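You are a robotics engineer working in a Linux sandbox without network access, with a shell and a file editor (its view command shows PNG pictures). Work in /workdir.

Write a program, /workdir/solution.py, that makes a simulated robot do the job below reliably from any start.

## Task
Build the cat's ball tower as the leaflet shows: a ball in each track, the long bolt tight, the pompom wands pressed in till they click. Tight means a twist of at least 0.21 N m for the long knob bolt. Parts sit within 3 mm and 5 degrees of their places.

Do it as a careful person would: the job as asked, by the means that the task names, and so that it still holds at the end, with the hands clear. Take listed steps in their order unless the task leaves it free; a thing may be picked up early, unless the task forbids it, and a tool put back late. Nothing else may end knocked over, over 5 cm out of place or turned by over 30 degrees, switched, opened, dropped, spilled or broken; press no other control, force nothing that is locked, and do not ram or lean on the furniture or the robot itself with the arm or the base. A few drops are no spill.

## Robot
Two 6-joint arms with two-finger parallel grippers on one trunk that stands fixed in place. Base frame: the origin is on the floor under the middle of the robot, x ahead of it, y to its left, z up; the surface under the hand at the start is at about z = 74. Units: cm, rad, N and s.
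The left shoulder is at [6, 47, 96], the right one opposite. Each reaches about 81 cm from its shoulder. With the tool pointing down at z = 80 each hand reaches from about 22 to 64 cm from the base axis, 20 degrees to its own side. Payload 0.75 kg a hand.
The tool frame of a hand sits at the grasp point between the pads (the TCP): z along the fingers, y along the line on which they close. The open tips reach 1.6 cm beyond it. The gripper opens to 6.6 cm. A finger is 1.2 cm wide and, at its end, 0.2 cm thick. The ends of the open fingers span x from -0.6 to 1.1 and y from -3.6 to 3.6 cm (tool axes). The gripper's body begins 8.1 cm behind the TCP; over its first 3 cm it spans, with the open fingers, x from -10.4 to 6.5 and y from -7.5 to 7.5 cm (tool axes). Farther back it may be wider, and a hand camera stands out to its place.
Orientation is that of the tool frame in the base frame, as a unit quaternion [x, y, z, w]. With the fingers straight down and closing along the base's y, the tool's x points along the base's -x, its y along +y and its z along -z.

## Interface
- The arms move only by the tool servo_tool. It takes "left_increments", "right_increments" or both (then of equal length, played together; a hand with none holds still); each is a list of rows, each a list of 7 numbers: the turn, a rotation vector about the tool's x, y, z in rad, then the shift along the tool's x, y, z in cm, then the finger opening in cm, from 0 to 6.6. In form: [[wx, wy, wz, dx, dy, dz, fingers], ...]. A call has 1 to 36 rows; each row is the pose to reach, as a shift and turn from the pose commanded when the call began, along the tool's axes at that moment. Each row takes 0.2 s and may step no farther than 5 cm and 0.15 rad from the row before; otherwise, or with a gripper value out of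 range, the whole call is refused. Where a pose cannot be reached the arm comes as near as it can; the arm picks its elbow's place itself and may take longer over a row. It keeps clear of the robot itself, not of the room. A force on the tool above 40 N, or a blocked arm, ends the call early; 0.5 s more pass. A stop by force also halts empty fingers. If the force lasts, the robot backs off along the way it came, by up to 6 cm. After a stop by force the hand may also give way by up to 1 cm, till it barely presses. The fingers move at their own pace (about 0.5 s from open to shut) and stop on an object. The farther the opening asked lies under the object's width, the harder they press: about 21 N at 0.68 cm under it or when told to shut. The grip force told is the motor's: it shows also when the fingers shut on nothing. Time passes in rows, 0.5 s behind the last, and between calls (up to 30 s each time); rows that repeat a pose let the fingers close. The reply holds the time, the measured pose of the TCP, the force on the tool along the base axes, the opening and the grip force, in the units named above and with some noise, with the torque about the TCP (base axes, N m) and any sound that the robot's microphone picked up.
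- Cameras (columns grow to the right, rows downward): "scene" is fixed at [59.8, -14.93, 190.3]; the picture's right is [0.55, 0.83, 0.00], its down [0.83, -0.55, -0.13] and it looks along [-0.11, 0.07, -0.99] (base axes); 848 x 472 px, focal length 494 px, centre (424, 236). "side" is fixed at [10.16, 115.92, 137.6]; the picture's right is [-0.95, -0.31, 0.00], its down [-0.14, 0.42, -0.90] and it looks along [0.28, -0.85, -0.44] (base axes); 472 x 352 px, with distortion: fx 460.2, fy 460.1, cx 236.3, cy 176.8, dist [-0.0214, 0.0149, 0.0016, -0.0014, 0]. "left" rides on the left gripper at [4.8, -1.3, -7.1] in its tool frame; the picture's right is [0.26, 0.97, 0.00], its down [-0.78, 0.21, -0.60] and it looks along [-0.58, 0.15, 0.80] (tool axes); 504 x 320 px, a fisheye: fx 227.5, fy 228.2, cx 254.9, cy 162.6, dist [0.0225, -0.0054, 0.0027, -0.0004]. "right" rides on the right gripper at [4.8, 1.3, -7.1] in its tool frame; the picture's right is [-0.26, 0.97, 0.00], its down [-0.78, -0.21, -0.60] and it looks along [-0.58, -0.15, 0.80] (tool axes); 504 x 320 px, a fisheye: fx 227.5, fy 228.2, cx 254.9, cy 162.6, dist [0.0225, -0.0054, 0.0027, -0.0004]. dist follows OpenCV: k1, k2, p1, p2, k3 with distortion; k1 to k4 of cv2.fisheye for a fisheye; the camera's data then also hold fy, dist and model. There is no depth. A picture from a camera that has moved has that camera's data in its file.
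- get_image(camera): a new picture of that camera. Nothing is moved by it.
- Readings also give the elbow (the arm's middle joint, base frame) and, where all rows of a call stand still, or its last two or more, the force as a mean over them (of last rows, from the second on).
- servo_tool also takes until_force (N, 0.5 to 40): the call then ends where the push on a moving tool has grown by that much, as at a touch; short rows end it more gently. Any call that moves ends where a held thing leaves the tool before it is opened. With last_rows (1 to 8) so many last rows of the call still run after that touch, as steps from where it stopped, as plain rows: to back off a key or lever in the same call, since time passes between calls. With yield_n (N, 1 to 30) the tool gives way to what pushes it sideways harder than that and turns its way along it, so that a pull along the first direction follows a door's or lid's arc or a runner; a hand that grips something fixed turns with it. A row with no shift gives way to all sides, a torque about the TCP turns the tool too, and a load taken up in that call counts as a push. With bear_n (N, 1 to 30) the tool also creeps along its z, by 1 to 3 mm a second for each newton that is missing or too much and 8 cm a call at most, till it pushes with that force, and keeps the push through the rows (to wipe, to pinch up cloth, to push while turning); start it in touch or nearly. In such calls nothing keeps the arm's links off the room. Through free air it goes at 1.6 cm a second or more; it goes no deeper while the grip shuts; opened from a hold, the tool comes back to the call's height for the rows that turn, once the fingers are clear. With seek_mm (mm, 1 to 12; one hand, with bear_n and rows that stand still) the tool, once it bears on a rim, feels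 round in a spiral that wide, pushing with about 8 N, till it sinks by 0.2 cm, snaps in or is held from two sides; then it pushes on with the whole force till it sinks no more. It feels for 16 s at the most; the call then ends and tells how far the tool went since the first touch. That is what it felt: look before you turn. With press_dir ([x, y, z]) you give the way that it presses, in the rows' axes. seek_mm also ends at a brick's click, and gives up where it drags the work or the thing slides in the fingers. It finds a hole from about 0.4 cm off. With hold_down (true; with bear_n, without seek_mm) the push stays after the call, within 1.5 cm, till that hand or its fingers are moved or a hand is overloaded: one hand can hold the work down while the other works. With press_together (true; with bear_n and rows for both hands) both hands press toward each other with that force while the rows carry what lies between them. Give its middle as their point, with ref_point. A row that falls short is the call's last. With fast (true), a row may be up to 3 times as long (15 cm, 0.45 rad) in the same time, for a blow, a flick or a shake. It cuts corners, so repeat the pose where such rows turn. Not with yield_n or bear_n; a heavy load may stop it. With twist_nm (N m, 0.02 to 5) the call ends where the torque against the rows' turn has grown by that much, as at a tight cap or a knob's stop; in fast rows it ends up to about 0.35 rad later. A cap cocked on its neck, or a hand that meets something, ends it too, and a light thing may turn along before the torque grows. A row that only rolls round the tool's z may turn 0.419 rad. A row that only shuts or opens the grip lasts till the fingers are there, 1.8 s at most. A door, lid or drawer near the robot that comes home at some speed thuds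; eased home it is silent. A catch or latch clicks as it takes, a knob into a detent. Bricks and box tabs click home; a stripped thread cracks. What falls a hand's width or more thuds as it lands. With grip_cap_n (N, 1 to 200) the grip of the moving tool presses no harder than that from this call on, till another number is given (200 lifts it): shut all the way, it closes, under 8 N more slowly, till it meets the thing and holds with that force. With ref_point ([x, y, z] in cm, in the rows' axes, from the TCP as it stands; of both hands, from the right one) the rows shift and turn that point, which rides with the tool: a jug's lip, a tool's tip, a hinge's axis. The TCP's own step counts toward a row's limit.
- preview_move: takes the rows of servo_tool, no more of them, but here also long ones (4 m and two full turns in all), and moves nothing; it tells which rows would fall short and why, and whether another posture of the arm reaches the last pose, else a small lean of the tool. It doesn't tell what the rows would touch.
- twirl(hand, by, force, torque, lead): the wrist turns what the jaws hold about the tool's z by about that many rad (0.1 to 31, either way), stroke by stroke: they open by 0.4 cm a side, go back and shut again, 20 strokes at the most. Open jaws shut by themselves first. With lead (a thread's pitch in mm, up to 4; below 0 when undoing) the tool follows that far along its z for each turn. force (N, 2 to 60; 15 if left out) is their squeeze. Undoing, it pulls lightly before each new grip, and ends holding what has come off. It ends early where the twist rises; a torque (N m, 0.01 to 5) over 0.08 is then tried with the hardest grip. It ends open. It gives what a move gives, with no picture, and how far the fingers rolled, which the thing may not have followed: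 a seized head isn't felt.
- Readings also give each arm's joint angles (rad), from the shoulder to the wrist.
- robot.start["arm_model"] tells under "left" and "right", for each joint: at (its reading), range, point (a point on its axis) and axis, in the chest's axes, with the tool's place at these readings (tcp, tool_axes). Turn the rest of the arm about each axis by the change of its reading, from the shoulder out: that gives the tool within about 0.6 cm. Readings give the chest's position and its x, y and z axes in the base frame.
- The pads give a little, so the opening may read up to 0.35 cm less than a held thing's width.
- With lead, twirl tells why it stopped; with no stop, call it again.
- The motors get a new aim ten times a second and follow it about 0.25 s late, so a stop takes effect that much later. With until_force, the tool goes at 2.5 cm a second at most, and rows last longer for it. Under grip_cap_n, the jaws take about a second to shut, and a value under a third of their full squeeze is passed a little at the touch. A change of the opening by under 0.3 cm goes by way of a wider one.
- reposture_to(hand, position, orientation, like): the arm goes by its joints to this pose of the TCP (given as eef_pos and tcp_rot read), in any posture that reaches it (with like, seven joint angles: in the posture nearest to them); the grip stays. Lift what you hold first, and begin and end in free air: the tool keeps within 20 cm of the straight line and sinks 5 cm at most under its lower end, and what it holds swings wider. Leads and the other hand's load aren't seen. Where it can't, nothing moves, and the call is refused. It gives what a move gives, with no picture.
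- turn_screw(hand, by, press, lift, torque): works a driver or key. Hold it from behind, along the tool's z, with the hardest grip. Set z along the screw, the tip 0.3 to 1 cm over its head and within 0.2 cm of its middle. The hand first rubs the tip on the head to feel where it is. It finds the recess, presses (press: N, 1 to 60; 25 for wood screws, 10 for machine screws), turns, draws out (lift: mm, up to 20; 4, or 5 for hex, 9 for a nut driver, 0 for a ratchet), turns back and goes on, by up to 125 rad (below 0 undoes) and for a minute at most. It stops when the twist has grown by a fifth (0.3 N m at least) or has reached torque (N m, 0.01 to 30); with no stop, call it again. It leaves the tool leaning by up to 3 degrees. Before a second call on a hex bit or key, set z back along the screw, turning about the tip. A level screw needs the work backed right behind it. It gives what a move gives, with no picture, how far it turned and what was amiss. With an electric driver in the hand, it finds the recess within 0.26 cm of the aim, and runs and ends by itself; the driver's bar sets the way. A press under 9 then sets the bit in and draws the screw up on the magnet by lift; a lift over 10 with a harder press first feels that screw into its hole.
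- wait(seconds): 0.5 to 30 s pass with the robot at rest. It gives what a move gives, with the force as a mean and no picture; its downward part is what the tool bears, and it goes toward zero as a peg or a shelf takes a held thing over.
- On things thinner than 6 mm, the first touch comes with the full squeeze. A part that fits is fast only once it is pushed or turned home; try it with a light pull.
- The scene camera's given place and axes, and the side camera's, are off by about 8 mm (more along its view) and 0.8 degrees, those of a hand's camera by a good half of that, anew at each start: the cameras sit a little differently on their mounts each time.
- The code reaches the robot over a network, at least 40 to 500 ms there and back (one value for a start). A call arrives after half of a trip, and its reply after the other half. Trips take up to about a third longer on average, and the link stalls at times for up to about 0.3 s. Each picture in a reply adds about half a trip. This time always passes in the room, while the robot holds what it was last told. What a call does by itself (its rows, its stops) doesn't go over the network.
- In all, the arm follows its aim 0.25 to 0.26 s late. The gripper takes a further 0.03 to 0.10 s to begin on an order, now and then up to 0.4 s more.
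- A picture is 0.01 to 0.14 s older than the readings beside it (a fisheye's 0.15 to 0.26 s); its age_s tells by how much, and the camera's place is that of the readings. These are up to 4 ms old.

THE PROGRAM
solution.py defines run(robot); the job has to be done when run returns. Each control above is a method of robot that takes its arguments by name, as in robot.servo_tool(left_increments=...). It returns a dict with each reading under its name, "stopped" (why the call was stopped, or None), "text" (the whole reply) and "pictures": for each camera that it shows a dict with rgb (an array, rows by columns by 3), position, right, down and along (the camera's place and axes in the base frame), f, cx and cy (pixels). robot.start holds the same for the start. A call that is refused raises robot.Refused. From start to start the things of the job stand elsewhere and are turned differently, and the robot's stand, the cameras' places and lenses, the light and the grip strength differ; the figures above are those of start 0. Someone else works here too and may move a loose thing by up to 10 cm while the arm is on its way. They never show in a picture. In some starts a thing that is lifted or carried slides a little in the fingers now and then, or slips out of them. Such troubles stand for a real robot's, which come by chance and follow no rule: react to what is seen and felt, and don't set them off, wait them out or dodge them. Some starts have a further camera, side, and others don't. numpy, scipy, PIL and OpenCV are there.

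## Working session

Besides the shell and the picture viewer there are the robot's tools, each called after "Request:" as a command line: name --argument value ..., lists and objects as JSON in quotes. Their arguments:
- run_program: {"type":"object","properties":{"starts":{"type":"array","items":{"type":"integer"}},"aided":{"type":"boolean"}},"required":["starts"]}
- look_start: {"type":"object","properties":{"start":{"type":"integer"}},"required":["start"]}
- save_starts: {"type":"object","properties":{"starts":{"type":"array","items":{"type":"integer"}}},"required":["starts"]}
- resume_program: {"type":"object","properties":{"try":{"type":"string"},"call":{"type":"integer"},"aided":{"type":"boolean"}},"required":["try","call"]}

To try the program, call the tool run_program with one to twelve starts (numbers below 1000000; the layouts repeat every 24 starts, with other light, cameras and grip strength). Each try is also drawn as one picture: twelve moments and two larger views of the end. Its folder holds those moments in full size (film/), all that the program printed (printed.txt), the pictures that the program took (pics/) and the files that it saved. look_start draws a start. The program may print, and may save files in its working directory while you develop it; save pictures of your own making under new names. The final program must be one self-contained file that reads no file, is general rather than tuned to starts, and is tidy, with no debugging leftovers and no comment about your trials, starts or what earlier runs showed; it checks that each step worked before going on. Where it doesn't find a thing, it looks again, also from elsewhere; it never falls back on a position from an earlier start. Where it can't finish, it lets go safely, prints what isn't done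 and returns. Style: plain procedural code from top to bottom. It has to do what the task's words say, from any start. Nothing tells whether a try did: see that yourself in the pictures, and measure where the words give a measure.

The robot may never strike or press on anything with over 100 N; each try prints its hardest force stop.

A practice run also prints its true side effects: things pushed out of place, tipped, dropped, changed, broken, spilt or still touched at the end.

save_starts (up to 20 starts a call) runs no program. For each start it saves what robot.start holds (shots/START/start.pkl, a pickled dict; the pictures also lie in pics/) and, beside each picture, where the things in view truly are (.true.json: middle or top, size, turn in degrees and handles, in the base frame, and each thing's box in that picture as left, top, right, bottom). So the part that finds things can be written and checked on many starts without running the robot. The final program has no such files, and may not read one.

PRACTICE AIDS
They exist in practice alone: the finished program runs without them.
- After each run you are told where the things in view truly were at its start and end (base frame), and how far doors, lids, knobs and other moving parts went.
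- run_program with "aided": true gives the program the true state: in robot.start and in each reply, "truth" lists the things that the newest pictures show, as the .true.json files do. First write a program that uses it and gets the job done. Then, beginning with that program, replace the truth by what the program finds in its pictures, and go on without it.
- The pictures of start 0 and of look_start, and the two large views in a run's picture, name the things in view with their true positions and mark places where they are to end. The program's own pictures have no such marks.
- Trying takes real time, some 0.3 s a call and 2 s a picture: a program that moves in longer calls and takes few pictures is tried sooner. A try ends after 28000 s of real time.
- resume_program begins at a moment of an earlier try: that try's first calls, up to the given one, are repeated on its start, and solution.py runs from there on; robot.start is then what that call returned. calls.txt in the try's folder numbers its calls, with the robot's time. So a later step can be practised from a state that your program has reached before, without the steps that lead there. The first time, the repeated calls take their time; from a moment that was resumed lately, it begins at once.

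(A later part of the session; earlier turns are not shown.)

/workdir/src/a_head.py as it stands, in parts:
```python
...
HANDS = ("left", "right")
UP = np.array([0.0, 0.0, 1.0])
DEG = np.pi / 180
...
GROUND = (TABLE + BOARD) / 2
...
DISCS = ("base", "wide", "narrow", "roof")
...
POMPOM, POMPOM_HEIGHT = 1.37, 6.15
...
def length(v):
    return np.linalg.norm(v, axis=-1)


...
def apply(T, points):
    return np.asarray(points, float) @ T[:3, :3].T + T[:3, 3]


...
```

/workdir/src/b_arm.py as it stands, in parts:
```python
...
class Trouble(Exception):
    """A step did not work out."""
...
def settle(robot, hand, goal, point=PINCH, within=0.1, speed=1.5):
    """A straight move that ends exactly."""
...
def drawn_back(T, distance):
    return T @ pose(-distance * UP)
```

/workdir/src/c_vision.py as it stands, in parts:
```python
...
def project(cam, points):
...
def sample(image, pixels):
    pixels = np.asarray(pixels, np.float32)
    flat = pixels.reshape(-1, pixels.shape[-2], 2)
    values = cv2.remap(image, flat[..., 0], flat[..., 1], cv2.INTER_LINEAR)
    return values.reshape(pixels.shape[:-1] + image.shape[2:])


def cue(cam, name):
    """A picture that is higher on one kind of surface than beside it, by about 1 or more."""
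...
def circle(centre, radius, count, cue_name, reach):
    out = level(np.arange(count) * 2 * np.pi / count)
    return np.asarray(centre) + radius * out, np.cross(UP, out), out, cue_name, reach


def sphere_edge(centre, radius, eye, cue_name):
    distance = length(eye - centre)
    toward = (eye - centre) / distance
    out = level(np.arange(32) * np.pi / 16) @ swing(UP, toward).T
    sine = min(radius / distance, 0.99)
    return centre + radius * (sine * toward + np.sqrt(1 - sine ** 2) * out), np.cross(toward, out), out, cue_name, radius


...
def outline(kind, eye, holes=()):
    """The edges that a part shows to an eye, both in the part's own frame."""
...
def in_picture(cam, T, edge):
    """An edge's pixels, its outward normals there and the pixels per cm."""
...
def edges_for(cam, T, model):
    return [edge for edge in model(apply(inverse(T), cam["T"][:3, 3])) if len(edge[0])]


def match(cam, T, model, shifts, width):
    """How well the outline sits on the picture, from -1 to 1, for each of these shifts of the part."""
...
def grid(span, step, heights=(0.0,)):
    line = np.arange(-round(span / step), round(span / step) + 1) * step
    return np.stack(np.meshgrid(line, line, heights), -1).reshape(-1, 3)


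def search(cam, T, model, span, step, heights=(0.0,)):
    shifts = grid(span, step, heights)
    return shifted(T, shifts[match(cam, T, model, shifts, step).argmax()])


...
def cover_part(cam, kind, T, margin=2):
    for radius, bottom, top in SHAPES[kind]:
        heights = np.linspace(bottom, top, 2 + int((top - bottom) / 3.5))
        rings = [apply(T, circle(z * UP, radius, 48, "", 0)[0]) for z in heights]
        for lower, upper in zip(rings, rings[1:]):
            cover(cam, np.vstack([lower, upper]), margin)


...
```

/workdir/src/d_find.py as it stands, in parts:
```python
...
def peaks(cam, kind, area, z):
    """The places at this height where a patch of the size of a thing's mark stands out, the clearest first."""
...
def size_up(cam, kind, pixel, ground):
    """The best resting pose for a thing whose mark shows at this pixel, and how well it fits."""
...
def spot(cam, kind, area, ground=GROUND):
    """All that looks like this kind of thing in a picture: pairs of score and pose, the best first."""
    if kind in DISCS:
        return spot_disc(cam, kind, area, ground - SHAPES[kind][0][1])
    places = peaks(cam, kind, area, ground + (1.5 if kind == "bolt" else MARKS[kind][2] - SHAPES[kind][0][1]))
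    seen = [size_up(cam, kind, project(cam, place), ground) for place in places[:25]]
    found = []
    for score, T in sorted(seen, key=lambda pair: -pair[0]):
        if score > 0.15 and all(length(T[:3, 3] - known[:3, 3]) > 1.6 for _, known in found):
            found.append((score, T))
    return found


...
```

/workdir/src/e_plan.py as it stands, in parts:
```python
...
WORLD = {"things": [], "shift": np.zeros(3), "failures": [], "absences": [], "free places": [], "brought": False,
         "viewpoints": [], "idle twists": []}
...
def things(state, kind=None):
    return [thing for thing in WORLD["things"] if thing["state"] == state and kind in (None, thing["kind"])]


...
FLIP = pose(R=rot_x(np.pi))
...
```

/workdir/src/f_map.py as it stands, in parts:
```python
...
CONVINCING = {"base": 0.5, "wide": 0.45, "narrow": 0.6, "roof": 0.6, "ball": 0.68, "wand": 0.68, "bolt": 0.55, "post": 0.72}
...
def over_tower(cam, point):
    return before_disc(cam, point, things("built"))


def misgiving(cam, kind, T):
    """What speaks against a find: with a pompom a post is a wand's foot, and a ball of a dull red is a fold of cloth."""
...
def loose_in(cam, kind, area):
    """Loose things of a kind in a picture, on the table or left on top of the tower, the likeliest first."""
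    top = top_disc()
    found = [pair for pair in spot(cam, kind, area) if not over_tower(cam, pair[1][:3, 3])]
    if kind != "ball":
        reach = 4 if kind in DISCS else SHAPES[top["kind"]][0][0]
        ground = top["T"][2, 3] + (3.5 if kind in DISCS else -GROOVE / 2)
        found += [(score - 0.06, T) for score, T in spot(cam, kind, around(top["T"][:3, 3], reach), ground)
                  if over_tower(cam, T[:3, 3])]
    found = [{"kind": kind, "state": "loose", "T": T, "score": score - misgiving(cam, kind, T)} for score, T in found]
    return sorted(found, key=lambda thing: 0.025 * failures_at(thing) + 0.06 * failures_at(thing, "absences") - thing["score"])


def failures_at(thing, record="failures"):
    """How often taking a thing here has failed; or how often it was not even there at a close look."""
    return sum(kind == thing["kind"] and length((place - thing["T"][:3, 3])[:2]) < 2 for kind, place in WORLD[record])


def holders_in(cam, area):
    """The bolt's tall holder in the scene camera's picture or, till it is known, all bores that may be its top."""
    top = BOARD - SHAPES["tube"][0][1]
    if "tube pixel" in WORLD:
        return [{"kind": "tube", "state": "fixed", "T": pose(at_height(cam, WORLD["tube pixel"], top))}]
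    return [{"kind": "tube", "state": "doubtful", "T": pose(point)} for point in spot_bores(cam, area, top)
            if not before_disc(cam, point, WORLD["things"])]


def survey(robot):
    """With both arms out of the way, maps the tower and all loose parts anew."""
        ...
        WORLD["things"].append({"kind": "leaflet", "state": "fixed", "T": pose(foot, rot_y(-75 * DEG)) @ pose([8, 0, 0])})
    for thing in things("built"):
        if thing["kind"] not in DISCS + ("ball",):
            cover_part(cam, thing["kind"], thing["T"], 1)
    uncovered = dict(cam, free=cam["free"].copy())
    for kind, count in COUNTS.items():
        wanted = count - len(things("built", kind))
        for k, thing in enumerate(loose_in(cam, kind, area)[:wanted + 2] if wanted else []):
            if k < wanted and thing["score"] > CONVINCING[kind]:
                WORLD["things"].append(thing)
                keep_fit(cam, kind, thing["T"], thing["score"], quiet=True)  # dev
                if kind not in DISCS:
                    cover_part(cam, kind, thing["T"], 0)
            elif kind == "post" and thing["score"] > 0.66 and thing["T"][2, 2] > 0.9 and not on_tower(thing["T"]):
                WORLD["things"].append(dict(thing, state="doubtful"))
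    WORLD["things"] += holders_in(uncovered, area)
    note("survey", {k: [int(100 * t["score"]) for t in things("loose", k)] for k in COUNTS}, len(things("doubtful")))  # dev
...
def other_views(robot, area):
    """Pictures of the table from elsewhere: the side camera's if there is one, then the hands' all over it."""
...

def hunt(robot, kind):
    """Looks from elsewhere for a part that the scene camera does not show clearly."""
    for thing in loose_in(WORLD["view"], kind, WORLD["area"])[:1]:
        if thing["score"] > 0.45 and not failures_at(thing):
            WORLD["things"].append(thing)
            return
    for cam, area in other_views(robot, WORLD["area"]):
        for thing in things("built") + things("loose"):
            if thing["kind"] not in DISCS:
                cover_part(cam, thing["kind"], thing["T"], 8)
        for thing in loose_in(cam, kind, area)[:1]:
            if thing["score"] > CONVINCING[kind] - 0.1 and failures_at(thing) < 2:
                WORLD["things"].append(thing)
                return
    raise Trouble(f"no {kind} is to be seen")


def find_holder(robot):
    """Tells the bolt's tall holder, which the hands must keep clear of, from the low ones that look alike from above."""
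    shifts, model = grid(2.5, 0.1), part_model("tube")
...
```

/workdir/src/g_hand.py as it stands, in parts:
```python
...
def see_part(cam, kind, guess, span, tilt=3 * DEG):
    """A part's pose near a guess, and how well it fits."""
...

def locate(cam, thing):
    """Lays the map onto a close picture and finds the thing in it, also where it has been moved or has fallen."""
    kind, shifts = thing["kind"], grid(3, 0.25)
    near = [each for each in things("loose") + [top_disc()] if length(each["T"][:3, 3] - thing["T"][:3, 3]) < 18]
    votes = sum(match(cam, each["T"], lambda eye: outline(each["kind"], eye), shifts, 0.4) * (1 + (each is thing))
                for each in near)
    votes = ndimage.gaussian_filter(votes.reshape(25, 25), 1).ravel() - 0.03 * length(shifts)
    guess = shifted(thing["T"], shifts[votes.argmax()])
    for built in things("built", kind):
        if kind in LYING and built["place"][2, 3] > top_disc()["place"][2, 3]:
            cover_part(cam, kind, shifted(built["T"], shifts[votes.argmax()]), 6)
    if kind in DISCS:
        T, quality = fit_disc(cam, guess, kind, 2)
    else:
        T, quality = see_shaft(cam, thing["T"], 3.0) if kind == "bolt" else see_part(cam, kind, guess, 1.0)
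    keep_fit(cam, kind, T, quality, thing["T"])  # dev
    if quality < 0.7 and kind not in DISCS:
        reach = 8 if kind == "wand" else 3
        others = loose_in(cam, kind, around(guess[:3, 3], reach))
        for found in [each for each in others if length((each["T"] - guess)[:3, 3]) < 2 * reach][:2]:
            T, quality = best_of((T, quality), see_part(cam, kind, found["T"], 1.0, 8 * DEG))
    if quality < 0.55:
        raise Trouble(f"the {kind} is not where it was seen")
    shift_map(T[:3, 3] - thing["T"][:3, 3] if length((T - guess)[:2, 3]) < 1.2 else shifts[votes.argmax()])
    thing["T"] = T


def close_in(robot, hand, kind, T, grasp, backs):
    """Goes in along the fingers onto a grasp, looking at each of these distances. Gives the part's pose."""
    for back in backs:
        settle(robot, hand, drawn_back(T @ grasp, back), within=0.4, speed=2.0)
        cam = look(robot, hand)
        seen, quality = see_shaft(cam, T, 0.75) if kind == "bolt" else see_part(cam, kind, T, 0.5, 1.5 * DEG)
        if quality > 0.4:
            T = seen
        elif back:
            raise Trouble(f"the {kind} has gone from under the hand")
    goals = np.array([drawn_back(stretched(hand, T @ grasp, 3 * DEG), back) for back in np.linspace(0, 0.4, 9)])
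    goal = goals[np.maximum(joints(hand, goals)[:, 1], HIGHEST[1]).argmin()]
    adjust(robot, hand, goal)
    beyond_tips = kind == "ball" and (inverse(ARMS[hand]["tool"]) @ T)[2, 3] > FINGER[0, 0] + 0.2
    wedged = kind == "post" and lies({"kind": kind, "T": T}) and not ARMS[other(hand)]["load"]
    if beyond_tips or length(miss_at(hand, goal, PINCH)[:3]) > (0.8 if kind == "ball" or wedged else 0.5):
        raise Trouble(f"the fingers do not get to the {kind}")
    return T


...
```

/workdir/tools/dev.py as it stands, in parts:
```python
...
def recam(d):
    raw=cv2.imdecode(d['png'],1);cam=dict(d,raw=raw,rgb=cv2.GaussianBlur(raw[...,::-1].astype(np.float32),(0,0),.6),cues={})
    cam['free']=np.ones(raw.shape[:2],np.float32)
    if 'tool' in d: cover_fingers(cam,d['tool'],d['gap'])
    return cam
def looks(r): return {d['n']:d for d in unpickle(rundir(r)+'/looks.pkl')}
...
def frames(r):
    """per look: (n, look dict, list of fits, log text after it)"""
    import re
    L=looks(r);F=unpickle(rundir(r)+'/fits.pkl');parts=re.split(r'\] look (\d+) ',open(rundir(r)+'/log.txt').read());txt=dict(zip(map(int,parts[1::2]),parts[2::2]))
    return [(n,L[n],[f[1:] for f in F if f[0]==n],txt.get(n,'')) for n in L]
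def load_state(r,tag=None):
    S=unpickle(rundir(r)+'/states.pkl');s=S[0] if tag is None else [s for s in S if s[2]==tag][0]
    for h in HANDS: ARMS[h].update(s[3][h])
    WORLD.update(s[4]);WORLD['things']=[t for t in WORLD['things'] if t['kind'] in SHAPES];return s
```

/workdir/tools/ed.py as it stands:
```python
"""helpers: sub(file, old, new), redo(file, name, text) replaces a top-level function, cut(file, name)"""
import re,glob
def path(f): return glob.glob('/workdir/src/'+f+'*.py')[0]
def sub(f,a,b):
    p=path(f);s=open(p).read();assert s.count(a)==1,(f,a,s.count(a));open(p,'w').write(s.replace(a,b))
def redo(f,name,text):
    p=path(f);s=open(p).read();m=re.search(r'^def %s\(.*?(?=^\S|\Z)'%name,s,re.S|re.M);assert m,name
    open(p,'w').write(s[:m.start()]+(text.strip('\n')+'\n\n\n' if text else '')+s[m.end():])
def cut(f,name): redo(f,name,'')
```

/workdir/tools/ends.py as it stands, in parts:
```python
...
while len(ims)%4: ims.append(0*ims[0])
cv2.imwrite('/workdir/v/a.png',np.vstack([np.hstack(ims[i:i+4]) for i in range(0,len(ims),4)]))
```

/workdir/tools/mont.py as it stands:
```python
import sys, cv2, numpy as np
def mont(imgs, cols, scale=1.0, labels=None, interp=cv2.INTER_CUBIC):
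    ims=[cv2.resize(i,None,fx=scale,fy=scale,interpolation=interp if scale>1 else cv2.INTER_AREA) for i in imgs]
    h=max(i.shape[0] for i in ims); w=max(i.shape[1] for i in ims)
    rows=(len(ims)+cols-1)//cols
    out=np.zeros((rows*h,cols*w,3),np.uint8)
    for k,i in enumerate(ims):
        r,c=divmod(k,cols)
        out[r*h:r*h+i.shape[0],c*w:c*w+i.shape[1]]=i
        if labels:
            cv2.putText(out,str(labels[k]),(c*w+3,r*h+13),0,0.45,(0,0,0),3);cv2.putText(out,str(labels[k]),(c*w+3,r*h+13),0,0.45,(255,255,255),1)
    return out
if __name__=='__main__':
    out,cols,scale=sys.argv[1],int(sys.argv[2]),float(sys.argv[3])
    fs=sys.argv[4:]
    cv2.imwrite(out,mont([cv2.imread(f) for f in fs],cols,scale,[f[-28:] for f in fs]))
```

```bash
cd /workdir && cp -r src /tmp/src_021 && python3 - <<'E'
import sys; sys.path.insert(0,'tools')
from ed import *
sub('d','for place in places[:25]]','for place in places[:70 if kind == "post" else 25]]')
sub('f','''    return sorted(found, key=lambda thing: 0.025 * failures_at(thing) + 0.06 * failures_at(thing, "absences") - thing["score"])
''','''    return sorted(found, key=promise, reverse=True)
''')
sub('f','''def holders_in(cam, area):''','''def promise(thing):
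    """A find's score, less what has gone wrong at that place."""
    return thing["score"] - 0.025 * failures_at(thing) - 0.06 * failures_at(thing, "absences")


def holders_in(cam, area):''')
sub('f','if k < wanted and thing["score"] > CONVINCING[kind]:','if k < wanted and thing["score"] > CONVINCING[kind] + 0.05 * failures_at(thing, "absences") * (kind not in DISCS):')
redo('f','hunt','''def hunt(robot, kind):
    """Looks from elsewhere for a part that the scene camera does not show clearly, and more carefully after false finds."""
    misled = sum(was == kind for was, _ in WORLD["absences"])
    found = loose_in(WORLD["view"], kind, WORLD["area"])[:1]
    if not found or failures_at(found[0]) or found[0]["score"] < 0.45 + 0.08 * misled:
        for cam, area in other_views(robot, WORLD["area"]):
            for thing in things("built") + things("loose"):
                if thing["kind"] not in DISCS:
                    cover_part(cam, thing["kind"], thing["T"], 8)
            here = loose_in(cam, kind, area)[:1]
            if here and promise(here[0]) > CONVINCING[kind] + min(0.04 * misled - 0.1, 0.08):
                WORLD["things"] += here
                return
            found += here
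    found = [thing for thing in found if thing["score"] >= 0.45]
    if not found:
        raise Trouble(f"no {kind} is to be seen")
    WORLD["things"].append(max(found, key=promise))
''')
sub('g','''def locate(cam, thing):''','''def bears_pompom(cam, T):
    """Whether what looks like a post from close by is a wand's foot."""
    return any(match(cam, end, lambda eye: outline("wand", eye)[-1:], grid(0.8, 0.2), 0.3).max() > 0.72
               for end in (T, T @ FLIP) if end[2, 2] > -0.5)


def locate(cam, thing):''')
sub('g','''    if quality < 0.55:
        raise Trouble(f"the {kind} is not where it was seen")''','''    if quality < 0.55 or kind == "post" and bears_pompom(cam, T):
        raise Trouble(f"the {kind} is not where it was seen")''')
sub('g','''        elif back:
            raise Trouble(f"the {kind} has gone from under the hand")
''','''        elif back:
            T, quality = see_part(cam, kind, T, 1.5, 1.5 * DEG)
            if quality < 0.7:
                raise Trouble(f"the {kind} has gone from under the hand")
            settle(robot, hand, drawn_back(T @ grasp, back), within=0.4, speed=2.0)
''')
E
diff -r /tmp/src_021 src | head -120; grep -n "^FLIP" src/*.py
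cat > tools/t.py <<'E'
from dev import *
import dev
runs=sorted(glob.glob('/workdir/runs/02[01]_start*'))[int(sys.argv[1])::2]
for r in runs:
    try: s=load_state(r,12)
    except Exception: continue
    fr=frames(r);n=[fr[i+1][0] for i in range(len(fr)-1) if 'STATE 12' in fr[i][3]][0]
    cam=recam(looks(r)[n])
    for t in things('built')+things('loose'):
        if t['kind'] in('wand','bolt') or t['kind']=='post' and t['state']=='built' or t['kind']=='ball' and t['state']=='loose': cover_part(cam,t['kind'],t['T'],1)
    ps=peaks(cam,'post',WORLD['area'],GROUND+2.35);t0=time.time()
    sc=[size_up(cam,'post',project(cam,p),GROUND) for p in ps[:70]]
    print(r[-12:],len(ps),[(k,int(100*s)) for k,(s,T) in enumerate(sc) if s>0.62 and not over_tower(cam,T[:3,3])],round(time.time()-t0,1))
E
(OMP_NUM_THREADS=1 python3 tools/t.py 0 & OMP_NUM_THREADS=1 python3 tools/t.py 1; wait)
```

```text
diff -r /tmp/src_021/d_find.py src/d_find.py
92c92
<     seen = [size_up(cam, kind, project(cam, place), ground) for place in places[:25]]
---
>     seen = [size_up(cam, kind, project(cam, place), ground) for place in places[:70 if kind == "post" else 25]]
diff -r /tmp/src_021/f_map.py src/f_map.py
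131c131
<     return sorted(found, key=lambda thing: 0.025 * failures_at(thing) + 0.06 * failures_at(thing, "absences") - thing["score"])
---
>     return sorted(found, key=promise, reverse=True)
138a139,143
> def promise(thing):
>     """A find's score, less what has gone wrong at that place."""
>     return thing["score"] - 0.025 * failures_at(thing) - 0.06 * failures_at(thing, "absences")
> 
> 
175c180
<             if k < wanted and thing["score"] > CONVINCING[kind]:
---
>             if k < wanted and thing["score"] > CONVINCING[kind] + 0.05 * failures_at(thing, "absences") * (kind not in DISCS):
218,229c223,233
<     """Looks from elsewhere for a part that the scene camera does not show clearly."""
<     for thing in loose_in(WORLD["view"], kind, WORLD["area"])[:1]:
<         if thing["score"] > 0.45 and not failures_at(thing):
<             WORLD["things"].append(thing)
<             return
<     for cam, area in other_views(robot, WORLD["area"]):
<         for thing in things("built") + things("loose"):
<             if thing["kind"] not in DISCS:
<                 cover_part(cam, thing["kind"], thing["T"], 8)
<         for thing in loose_in(cam, kind, area)[:1]:
<             if thing["score"] > CONVINCING[kind] - 0.1 and failures_at(thing) < 2:
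<                 WORLD["things"].append(thing)
---
>     """Looks from elsewhere for a part that the scene camera does not show clearly, and more carefully after false finds."""
>     misled = sum(was == kind for was, _ in WORLD["absences"])
>     found = loose_in(WORLD["view"], kind, WORLD["area"])[:1]
>     if not found or failures_at(found[0]) or found[0]["score"] < 0.45 + 0.08 * misled:
>         for cam, area in other_views(robot, WORLD["area"]):
>             for thing in things("built") + things("loose"):
>                 if thing["kind"] not in DISCS:
>                     cover_part(cam, thing["kind"], thing["T"], 8)
>             here = loose_in(cam, kind, area)[:1]
>             if here and promise(here[0]) > CONVINCING[kind] + min(0.04 * misled - 0.1, 0.08):
>                 WORLD["things"] += here
231c235,239
<     raise Trouble(f"no {kind} is to be seen")
---
>             found += here
>     found = [thing for thing in found if thing["score"] >= 0.45]
>     if not found:
>         raise Trouble(f"no {kind} is to be seen")
>     WORLD["things"].append(max(found, key=promise))
diff -r /tmp/src_021/g_hand.py src/g_hand.py
45a46,51
> def bears_pompom(cam, T):
>     """Whether what looks like a post from close by is a wand's foot."""
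>     return any(match(cam, end, lambda eye: outline("wand", eye)[-1:], grid(0.8, 0.2), 0.3).max() > 0.72
>                for end in (T, T @ FLIP) if end[2, 2] > -0.5)
> 
> 
67c73
<     if quality < 0.55:
---
>     if quality < 0.55 or kind == "post" and bears_pompom(cam, T):
82c88,91
<             raise Trouble(f"the {kind} has gone from under the hand")
---
>             T, quality = see_part(cam, kind, T, 1.5, 1.5 * DEG)
>             if quality < 0.7:
>                 raise Trouble(f"the {kind} has gone from under the hand")
>             settle(robot, hand, drawn_back(T @ grasp, back), within=0.4, speed=2.0)
src/e_plan.py:176:FLIP = pose(R=rot_x(np.pi))
020_start146 98 [(0, 65), (1, 93), (60, 63), (61, 63), (63, 66)] 1.2
020_start149 114 [(0, 62), (1, 91), (4, 65), (5, 62), (7, 73), (38, 70), (41, 72), (44, 86)] 1.2
020_start152 104 [(0, 93), (1, 64), (14, 63), (20, 62), (41, 93), (60, 91)] 1.3
020_start155 100 [(4, 87), (6, 77), (8, 80), (12, 77), (18, 82), (24, 82), (34, 68), (37, 64), (38, 68), (62, 74)] 1.4
020_start166 101 [(1, 77), (6, 88), (7, 88), (9, 66), (30, 72), (52, 85)] 1.2
021_start168 86 [(0, 93), (15, 87), (42, 62)] 1.2
021_start172 103 [(0, 93), (2, 67), (3, 85), (6, 63), (17, 62), (21, 79), (36, 81), (44, 66), (46, 63), (51, 74), (53, 68), (65, 68)] 1.1
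021_start177 105 [(0, 62), (1, 91), (12, 67), (37, 74), (56, 64), (60, 62)] 1.2
021_start182 113 [(1, 88), (26, 74), (39, 75), (46, 66), (49, 68), (50, 66)] 1.1
021_start184 114 [(15, 73), (23, 70), (26, 74), (30, 79), (33, 80), (37, 74), (56, 70), (68, 65)] 1.2
021_start188 104 [(0, 66), (2, 92), (4, 92), (34, 65)] 1.1
020_start147 104 [(0, 62), (1, 93), (2, 71), (41, 82), (56, 65), (61, 68)] 1.3
020_start150 90 [(1, 90), (7, 71), (52, 80), (58, 76)] 1.2
020_start154 100 [(6, 93), (15, 70)] 1.3
020_start156 115 [(0, 63), (3, 93), (11, 66), (13, 62), (24, 66), (33, 62), (37, 78), (44, 63), (54, 67), (55, 64), (62, 65), (65, 69)] 1.3
020_start162 98 [(0, 93), (3, 62), (17, 69), (18, 72), (23, 69), (32, 65), (37, 76), (39, 64), (40, 83)] 1.2
020_start167 98 [(0, 69), (1, 79), (2, 83), (62, 70)] 1.2
021_start169 96 [(0, 93), (1, 69), (3, 69), (5, 67), (15, 73)] 1.1
021_start175 107 [(0, 93), (4, 63), (8, 69), (26, 87), (56, 86), (67, 88)] 1.1
021_start181 85 [(0, 89), (29, 68), (37, 63), (56, 74), (65, 70)] 1.1
021_start183 103 [(0, 72), (10, 93)] 1.2
021_start185 95 [(0, 93), (1, 63), (7, 63), (26, 84), (28, 68), (29, 78), (30, 79)] 1.1
021_start189 108 [(0, 93), (21, 63)] 1.1
```

```bash
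cd /workdir && cat > tools/t.py <<'E'
from dev import *
import dev
runs=sorted(glob.glob('/workdir/runs/02[01]_start*'))[int(sys.argv[1])::2]
dev.park=lambda *a:None
orig=dev.size_up;ims=[];out=[]
for r in runs:
  for tag in (1,12):
    try: s=load_state(r,tag)
    except Exception: continue
    fr=frames(r);n=[fr[i+1][0] for i in range(len(fr)-1) if f'STATE {tag}\n' in fr[i][3]][0]
    d=looks(r)[n];dev.scene_view=lambda robot:recam(d)
    rec=[]
    def su(cam,kind,pixel,ground):
        o=orig(cam,kind,pixel,ground)
        if kind=='post' and ground==GROUND:
            s,T=o;px=project(cam,apply(T,np.vstack([circle(z*UP,0.35,6,'',0)[0] for z in(-1,0,1)])))
            ed=np.vstack([in_picture(cam,T,e)[0] for e in edges_for(cam,T,lambda eye:outline('post',eye))])
            rec.append((s-misgiving(cam,kind,T),T,over_tower(cam,T[:3,3]),np.median(sample(cam['rgb'],px),0),sample(cam['free'],ed).mean()))
        return o
    dev.size_up=su;survey(None);cam=WORLD['view']
    for k,(s,T,ov,rgb,fr_) in enumerate(rec):
        if s>0.66 and not ov:
            x,y=project(cam,T[:3,3]).astype(int);im=np.pad(cam['raw'],((60,60),(60,60),(0,0)))[y+40:y+80,x+40:x+80]
            out.append((r[-3:],tag,k,s,T,rgb,fr_,im))
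pickle.dump(out,open(f'/tmp/c{sys.argv[1]}.pkl','wb'))
E
(OMP_NUM_THREADS=1 python3 tools/t.py 0 & OMP_NUM_THREADS=1 python3 tools/t.py 1; wait); cat > tools/t2.py <<'E'
from dev import *
out=pickle.load(open('/tmp/c0.pkl','rb'))+pickle.load(open('/tmp/c1.pkl','rb'))
ims=[]
sel=[o for o in out if o[2]>=25 or o[3]<0.85 or o[5].min()/o[5].max()<0.85]
print(len(out),len(sel))
for r,tag,k,s,T,rgb,fr,im in sorted(sel,key=lambda o:o[5].min()/o[5].max())[-128:]:
    im=cv2.resize(im,(110,110),interpolation=cv2.INTER_CUBIC)
    for i,t in enumerate((f'{r} k{k} s{int(100*s)}',f'w{int(100*rgb.min()/rgb.max())} b{int(rgb.max())} f{int(100*fr)}')):
        cv2.putText(im,t,(1,10+i*96),0,.38,(0,0,0),3);cv2.putText(im,t,(1,10+i*96),0,.38,(0,255,255) if k>=25 else (255,255,255),1)
    ims.append(im)
cv2.imwrite('/workdir/v/a.png',mont(ims,16))
good=np.array([(o[5].min()/o[5].max(),o[5].max()) for o in out if o[2]<12 and o[3]>.87]);print(np.percentile(good,[0,1,5,50],axis=0))
E
python3 tools/t2.py
```

```text
368 153
[[  0.86 163.52]
 [  0.87 180.91]
 [  0.88 190.39]
 [  0.97 236.62]]
```

View /workdir/v/a.png

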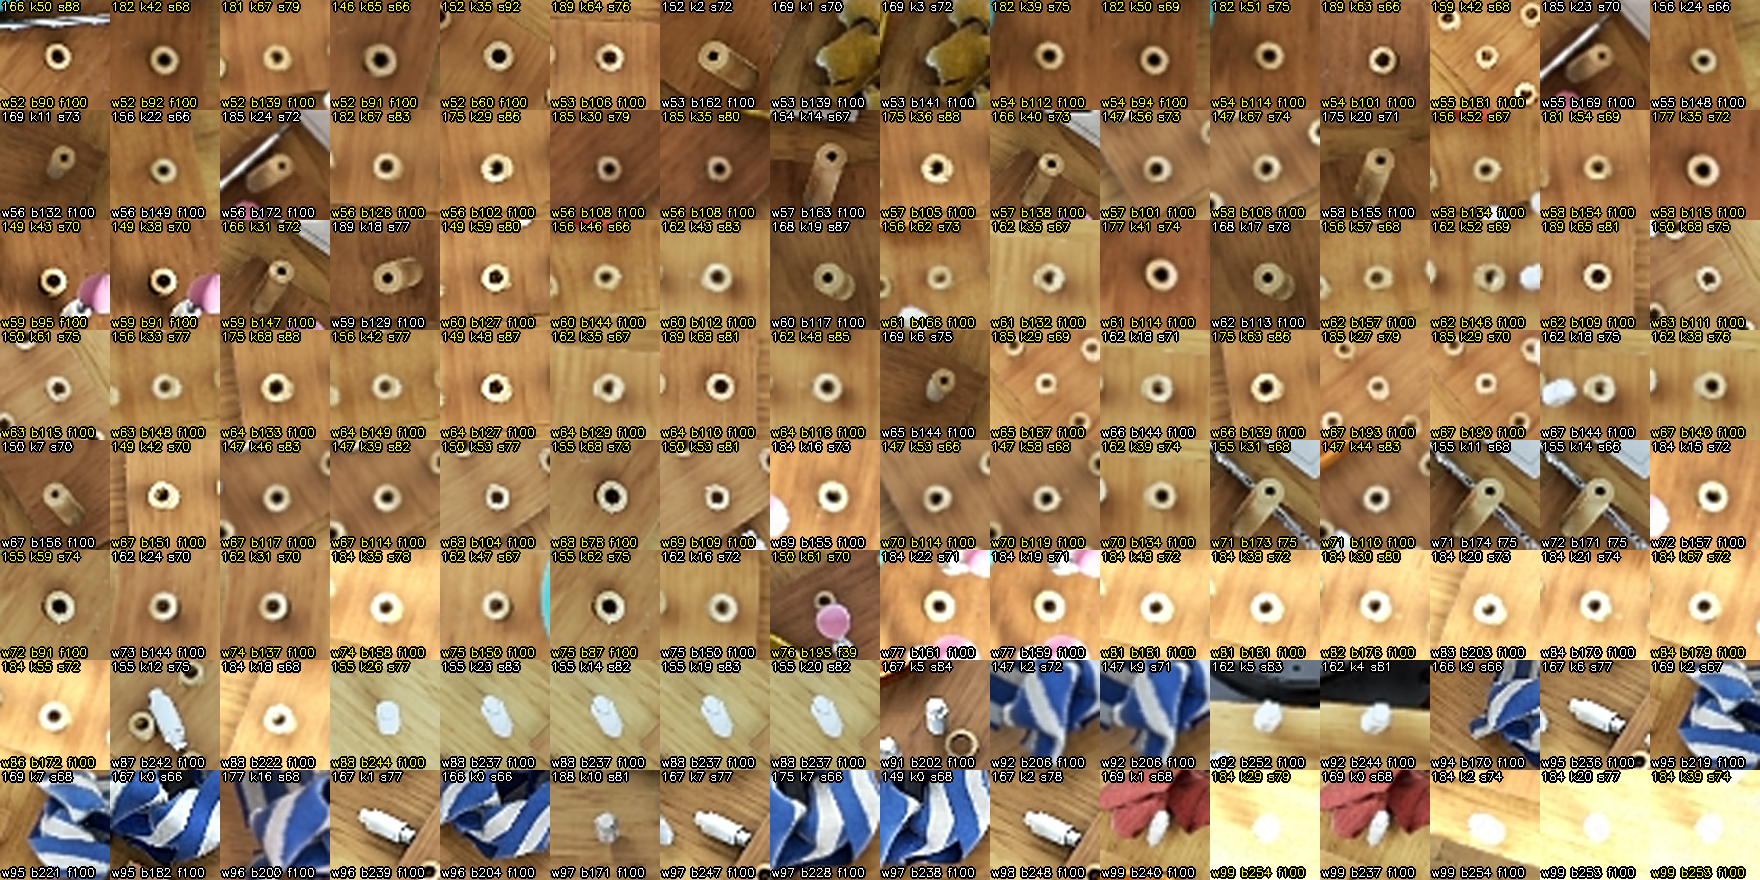

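```bash
cd /workdir && cat > tools/t2.py <<'E'
from dev import *
runs=sorted(glob.glob('/workdir/runs/0*_start*'))[int(sys.argv[1])::2]
def first(f,n):
    out=[]
    if not os.path.exists(f): return out
    with open(f,'rb') as F:
        for _ in range(n):
            try: out.append(pickle.load(F))
            except Exception: break
    return out
def white(cam,T):
    core=sample(cam["rgb"],project(cam,apply(T,grid(0.3,0.3,(-1,0,1)))))
    return np.median(core.min(1)/(core.max(1)+1))
res=[];hand=[]
for r in runs:
    try:
        L={d['n']:d for d in first(r+'/looks.pkl',30)};F=first(r+'/fits.pkl',400)
        n=[n for n in L if L[n]['hand']=='scene'][1];cam=recam(L[n])
        w=[white(cam,f[2]) for f in F if f[0]==n and f[1]=='post' and f[3]>0.85]
        if w: res.append((round(float(np.median(w)),2),round(float(min(w)),2),r[-12:]))
        w=[white(recam(L[f[0]]),f[2]) for f in F if f[0] in L and L[f[0]]['hand'] in HANDS and f[1]=='post' and f[3]>0.85][:3]
        if w: hand.append(round(float(min(w)),2))
    except Exception as e: pass
print(len(res),sorted(res)[:10]);print(sorted(hand)[:15])
E
(OMP_NUM_THREADS=1 python3 tools/t2.py 0 & OMP_NUM_THREADS=1 python3 tools/t2.py 1; wait)
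```

```text
52 [(0.84, 0.82, 's/011_start8'), (0.86, 0.75, '/015_start64'), (0.86, 0.84, '019_start141'), (0.89, 0.84, '/011_start16'), (0.91, 0.87, '/016_start78'), (0.92, 0.87, '/011_start21'), (0.92, 0.91, '020_start162'), (0.93, 0.83, 's/009_start4'), (0.93, 0.89, 's/009_start0'), (0.93, 0.89, 's/011_start0')]
[0.8, 0.85, 0.85, 0.85, 0.88, 0.89, 0.9, 0.91, 0.91, 0.91, 0.92, 0.93, 0.93, 0.93, 0.94]
52 [(0.87, 0.87, '020_start155'), (0.88, 0.86, '021_start172'), (0.94, 0.89, '019_start124'), (0.94, 0.9, '/017_start97'), (0.94, 0.91, '020_start159'), (0.94, 0.93, 's/011_start5'), (0.95, 0.61, '021_start168'), (0.95, 0.9, 's/011_start9'), (0.95, 0.91, '021_start188'), (0.95, 0.92, '/015_start51')]
[0.82, 0.85, 0.85, 0.85, 0.86, 0.88, 0.88, 0.89, 0.9, 0.9, 0.92, 0.92, 0.92, 0.92, 0.93]
```

```bash
cd /workdir && cat > tools/t2.py <<'E'
from dev import *
runs=sorted(glob.glob('/workdir/runs/0*_start*'))[int(sys.argv[1])::2]
def first(f,n):
    out=[]
    if not os.path.exists(f): return out
    with open(f,'rb') as F:
        for _ in range(n):
            try: out.append(pickle.load(F))
            except Exception: break
    return out
def white(cam,T):
    core=sample(cam["rgb"],project(cam,apply(T,grid(0.3,0.3,(-1,0,1)))))
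    return np.median(core.min(1)/(core.max(1)+1)),np.percentile(core.min(1),40)/core.max()
res=[]
for r in runs:
    try:
        L={d['n']:d for d in first(r+'/looks.pkl',4)};F=first(r+'/fits.pkl',100)
        n=[n for n in L if L[n]['hand']=='scene'][1];cam=recam(L[n])
        res+=[(*np.round(white(cam,f[2])[::-1],2).tolist(),round(float(f[3]),2),r[-11:]) for f in F if f[0]==n and f[1]=='post' and f[3]>0.75]
    except Exception as e: pass
print(len(res),np.percentile([x[0] for x in res],[1,2,5,10,50]));print(*sorted(res)[:14],sep='\n')
if sys.argv[1]=='0':
    s=load_state('021_184',12);cam=recam(looks('021_184')[148])
    for s,T in spot(cam,'post',WORLD['area'])[:18]: print(round(s,2),T[:3,3],np.round(white(cam,T)[::-1],2))
E
(OMP_NUM_THREADS=1 python3 tools/t2.py 0 >/tmp/o0 & OMP_NUM_THREADS=1 python3 tools/t2.py 1; wait); cat /tmp/o0
```

```text
462 [0.51 0.66 0.75 0.79 0.89]
(0.33000001311302185, 0.6800000071525574, 0.9, '17_start117')
(0.36000001430511475, 0.6100000143051147, 0.88, '21_start168')
(0.41999998688697815, 0.5699999928474426, 0.81, '015_start57')
(0.4300000071525574, 0.5400000214576721, 0.77, '015_start57')
(0.46000000834465027, 0.8600000143051147, 0.76, '21_start184')
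(0.550000011920929, 0.9100000262260437, 0.78, '016_start79')
(0.6000000238418579, 0.949999988079071, 0.77, '016_start79')
(0.6200000047683716, 0.9200000166893005, 0.91, '/011_start9')
(0.6499999761581421, 0.9700000286102295, 0.88, '/011_start9')
(0.6600000262260437, 0.8999999761581421, 0.93, '/011_start9')
(0.6600000262260437, 0.9599999785423279, 0.93, '012_start25')
(0.6700000166893005, 0.9399999976158142, 0.91, '/011_start9')
(0.6700000166893005, 0.949999988079071, 0.88, '/011_start9')
(0.7099999785423279, 0.9700000286102295, 0.91, '/011_start9')
462 [0.64 0.68 0.71 0.76 0.9 ]
(0.3400000035762787, 0.5600000023841858, 0.86, '012_start44')
(0.4000000059604645, 0.75, 0.87, '015_start64')
(0.5400000214576721, 0.6600000262260437, 0.76, '21_start169')
(0.6299999952316284, 0.9800000190734863, 0.93, '21_start189')
(0.6399999856948853, 0.8299999833106995, 0.91, '/009_start4')
(0.6399999856948853, 0.9399999976158142, 0.92, '20_start167')
(0.6499999761581421, 0.8299999833106995, 0.94, '/011_start4')
(0.6600000262260437, 0.949999988079071, 0.89, '012_start44')
(0.6700000166893005, 0.8199999928474426, 0.92, '/011_start8')
(0.6800000071525574, 0.9399999976158142, 0.94, '016_start72')
(0.6800000071525574, 0.949999988079071, 0.93, '016_start72')
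(0.6800000071525574, 0.949999988079071, 0.93, '20_start167')
(0.6899999976158142, 0.8700000047683716, 0.94, '011_start21')
(0.6899999976158142, 0.9100000262260437, 0.85, '20_start167')
0.85 [ 60.4  -70.25  76.81] [0.67 0.95]
0.81 [ 63.03 -16.8   76.88] [0.98 0.99]
0.8 [46.71 15.15 76.81] [0.48 0.85]
0.8 [ 37.86 -22.86  76.87] [0.99 0.99]
0.76 [ 45.   -51.38  76.88] [0.91 0.97]
0.75 [ 41.6  -50.78  76.83] [0.45 0.77]
0.75 [41.23 15.24 76.81] [0.44 0.79]
0.74 [ 54.35 -24.75  76.8 ] [0.51 0.58]
0.73 [ 37.93 -50.71  76.87] [0.92 0.98]
0.73 [ 48.43 -57.19  76.83] [0.45 0.78]
0.71 [41.17 20.17 76.81] [0.43 0.8 ]
0.7 [46.97 25.4  76.82] [0.62 0.84]
0.69 [ 45.49 -53.67  76.84] [0.99 0.99]
0.66 [ 58.98 -14.54  76.84] [0.99 0.99]
0.59 [ 52.   -25.89  76.84] [0.47 0.48]
0.56 [ 70.18 -36.35  75.29] [0.61 0.73]
0.56 [ 51.54 -19.72  75.21] [0.61 0.65]
0.55 [ 37.92 -53.01  76.79] [1.   0.99]
```

```bash
cd /workdir && python3 - <<'E'
import sys; sys.path.insert(0,'tools')
from ed import *
redo('f','misgiving','''def misgiving(cam, kind, T):
    """What speaks against a find.

    A post with a pompom is a wand's foot, one that is not white within is a holder, and a ball of a dull red is cloth.
    """
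    if kind == "post":
        core = sample(cam["rgb"], project(cam, apply(T, grid(0.3, 0.3, (-1, 0, 1)))))
        pink = sample(cue(cam, "pink"), project(cam, apply(T, np.outer([-1, 1], POMPOM_HEIGHT * UP)))).max()
        return 0.25 * (pink > 0.7) + 1.5 * max(0.62 - np.percentile(core.min(1), 40) / (core.max() + 1), 0)
    if kind == "ball":
        pixels = project(cam, sphere_edge(T[:3, 3], 0.9, cam["T"][:3, 3], "")[0])
        return np.clip(0.42 - np.median(sample(cue(cam, "red") * cam["rgb"][..., 0], pixels)) / 1000, 0, 0.2)
    return 0.0
''')
E
cat > tools/t.py <<'E'
from dev import *
import dev,re
runs=sorted(glob.glob('/workdir/runs/02[01]_start*'))[int(sys.argv[1])::2]
dev.park=lambda *a:None
for r in runs:
  line=r[-12:]
  for tag in (1,12):
    try: s=load_state(r,tag)
    except Exception: continue
    fr=frames(r);i=[i+1 for i in range(len(fr)-1) if f'STATE {tag}\n' in fr[i][3]][0]
    d=fr[i][1];dev.scene_view=lambda robot:recam(d)
    survey(None)
    old=[f[1][:3,3] for f in fr[i][2] if f[0]=='post']
    line+=' | '+re.search(r"'post': (.*)",fr[i][3])[1].replace(', ',' ')+' -> '+' '.join(str(int(100*t['score']))+'*'*int(min([length(o-t['T'][:3,3]) for o in old]+[9])>1) for t in things('loose','post'))+' d'+str(len(things('doubtful')))
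  print(line)
E
(OMP_NUM_THREADS=1 python3 tools/t.py 0 >/tmp/o0 & OMP_NUM_THREADS=1 python3 tools/t.py 1; wait); cat /tmp/o0
```

```text
020_start147 | [93 93 93 93 92 89 87 85]} 0 -> 93 93 93 93 92 89 87 85 d0 | [93]} 0 -> 93 d0
020_start150 | [93 93 93 93 93 93 92 87]} 0 -> 93 93 93 93 93 93 92 87 d0 | [90]} 1 -> 90 d0
020_start154 | [93 93 93 93 93 93 92 87]} 0 -> 93 93 93 93 93 93 92 87 d0 | [93]} 1 -> 93 d0
020_start156 | [93 93 93 93 93 93 93 89]} 1 -> 93 93 93 93 93 93 93 89 d0 | [93]} 1 -> 93 d0
020_start162 | [93 92 91 91 90 90 83 81]} 1 -> 93 92 91 91 90 90 83 81 d0 | [93]} 2 -> 93 d0
020_start167 | [93 93 93 93 93 92 84 77]} 0 -> 93 93 93 93 93 92 84 77 d0 | [78]} 0 -> 78 d0
021_start169 | [93 93 93 93 92 89 88 75]} 2 -> 93 93 93 93 92 89 88 d1 | [73]} 2 ->  d1
021_start175 | [93 93 93 93 93 93 91 89]} 1 -> 93 93 93 93 93 93 91 89 d0 | [93]} 0 -> 93 d0
021_start181 | [93 93 93 93 93 92 90 86]} 0 -> 93 93 93 93 93 92 90 86 d0 | [89]} 0 -> 89 d0
021_start183 | [93 93 92 90 90 90 88 87]} 0 -> 93 93 92 90 90 90 88 87 d0 | [93]} 0 -> 93 d0
021_start185 | [93 93 93 93 93 92 90 88]} 1 -> 93 93 93 93 93 92 90 88 d0 | [93]} 1 -> 93 d0
021_start189 | [93 93 93 93 93 92 89 88]} 0 -> 93 93 93 93 92 92 89 88 d0 | [93]} 1 -> 93 d0
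020_start146 | [93 93 93 93 93 93 91 86]} 0 -> 93 93 93 93 93 93 91 86 d0 | [93]} 0 -> 93 d0
020_start149 | [93 93 93 93 92 92 92 91]} 0 -> 93 93 93 93 92 92 92 91 d0 | [91]} 0 -> 91 d0
020_start152 | [93 93 93 93 93 93 93 91]} 0 -> 93 93 93 93 93 93 93 91 d0 | [93]} 1 -> 93 d0
020_start155 | [93 93 93 93 91 88 83]} 1 -> 93 93 93 93 91 88 83 77* d1 | [82]} 1 -> 82 d1
020_start159 | [93 93 93 93 93 93 93 88]} 0 -> 93 93 93 93 93 93 93 88 d0
020_start166 | [93 93 93 93 93 93 93 89]} 1 -> 93 93 93 93 93 93 93 89 d1 | [88]} 0 -> 88 d0
021_start168 | [93 93 93 93 93 93 93 87]} 1 -> 93 93 93 93 93 93 93 86* d0 | [93]} 1 -> 93 d0
021_start172 | [93 93 93 93 93 92 92 89]} 2 -> 93 93 93 93 93 92 92 89 d0 | [93]} 2 -> 93 d0
021_start177 | [93 93 93 93 93 93 92 91]} 0 -> 93 93 93 93 93 93 92 91 d0 | [91]} 0 -> 91 d0
021_start182 | [93 93 93 93 93 90 89 88]} 0 -> 93 93 93 93 93 90 89 88 d0 | [88]} 0 -> 88 d0
021_start184 | [93 92 91 89 86 77 74 74]} 2 -> 93 92 91 89 86 77 74* 74 d1 | [73]} 2 -> 79* d1
021_start188 | [93 93 93 93 92 92 87 81]} 0 -> 93 93 93 93 92 92 87 81 d0 | [92]} 0 -> 92 d0
```

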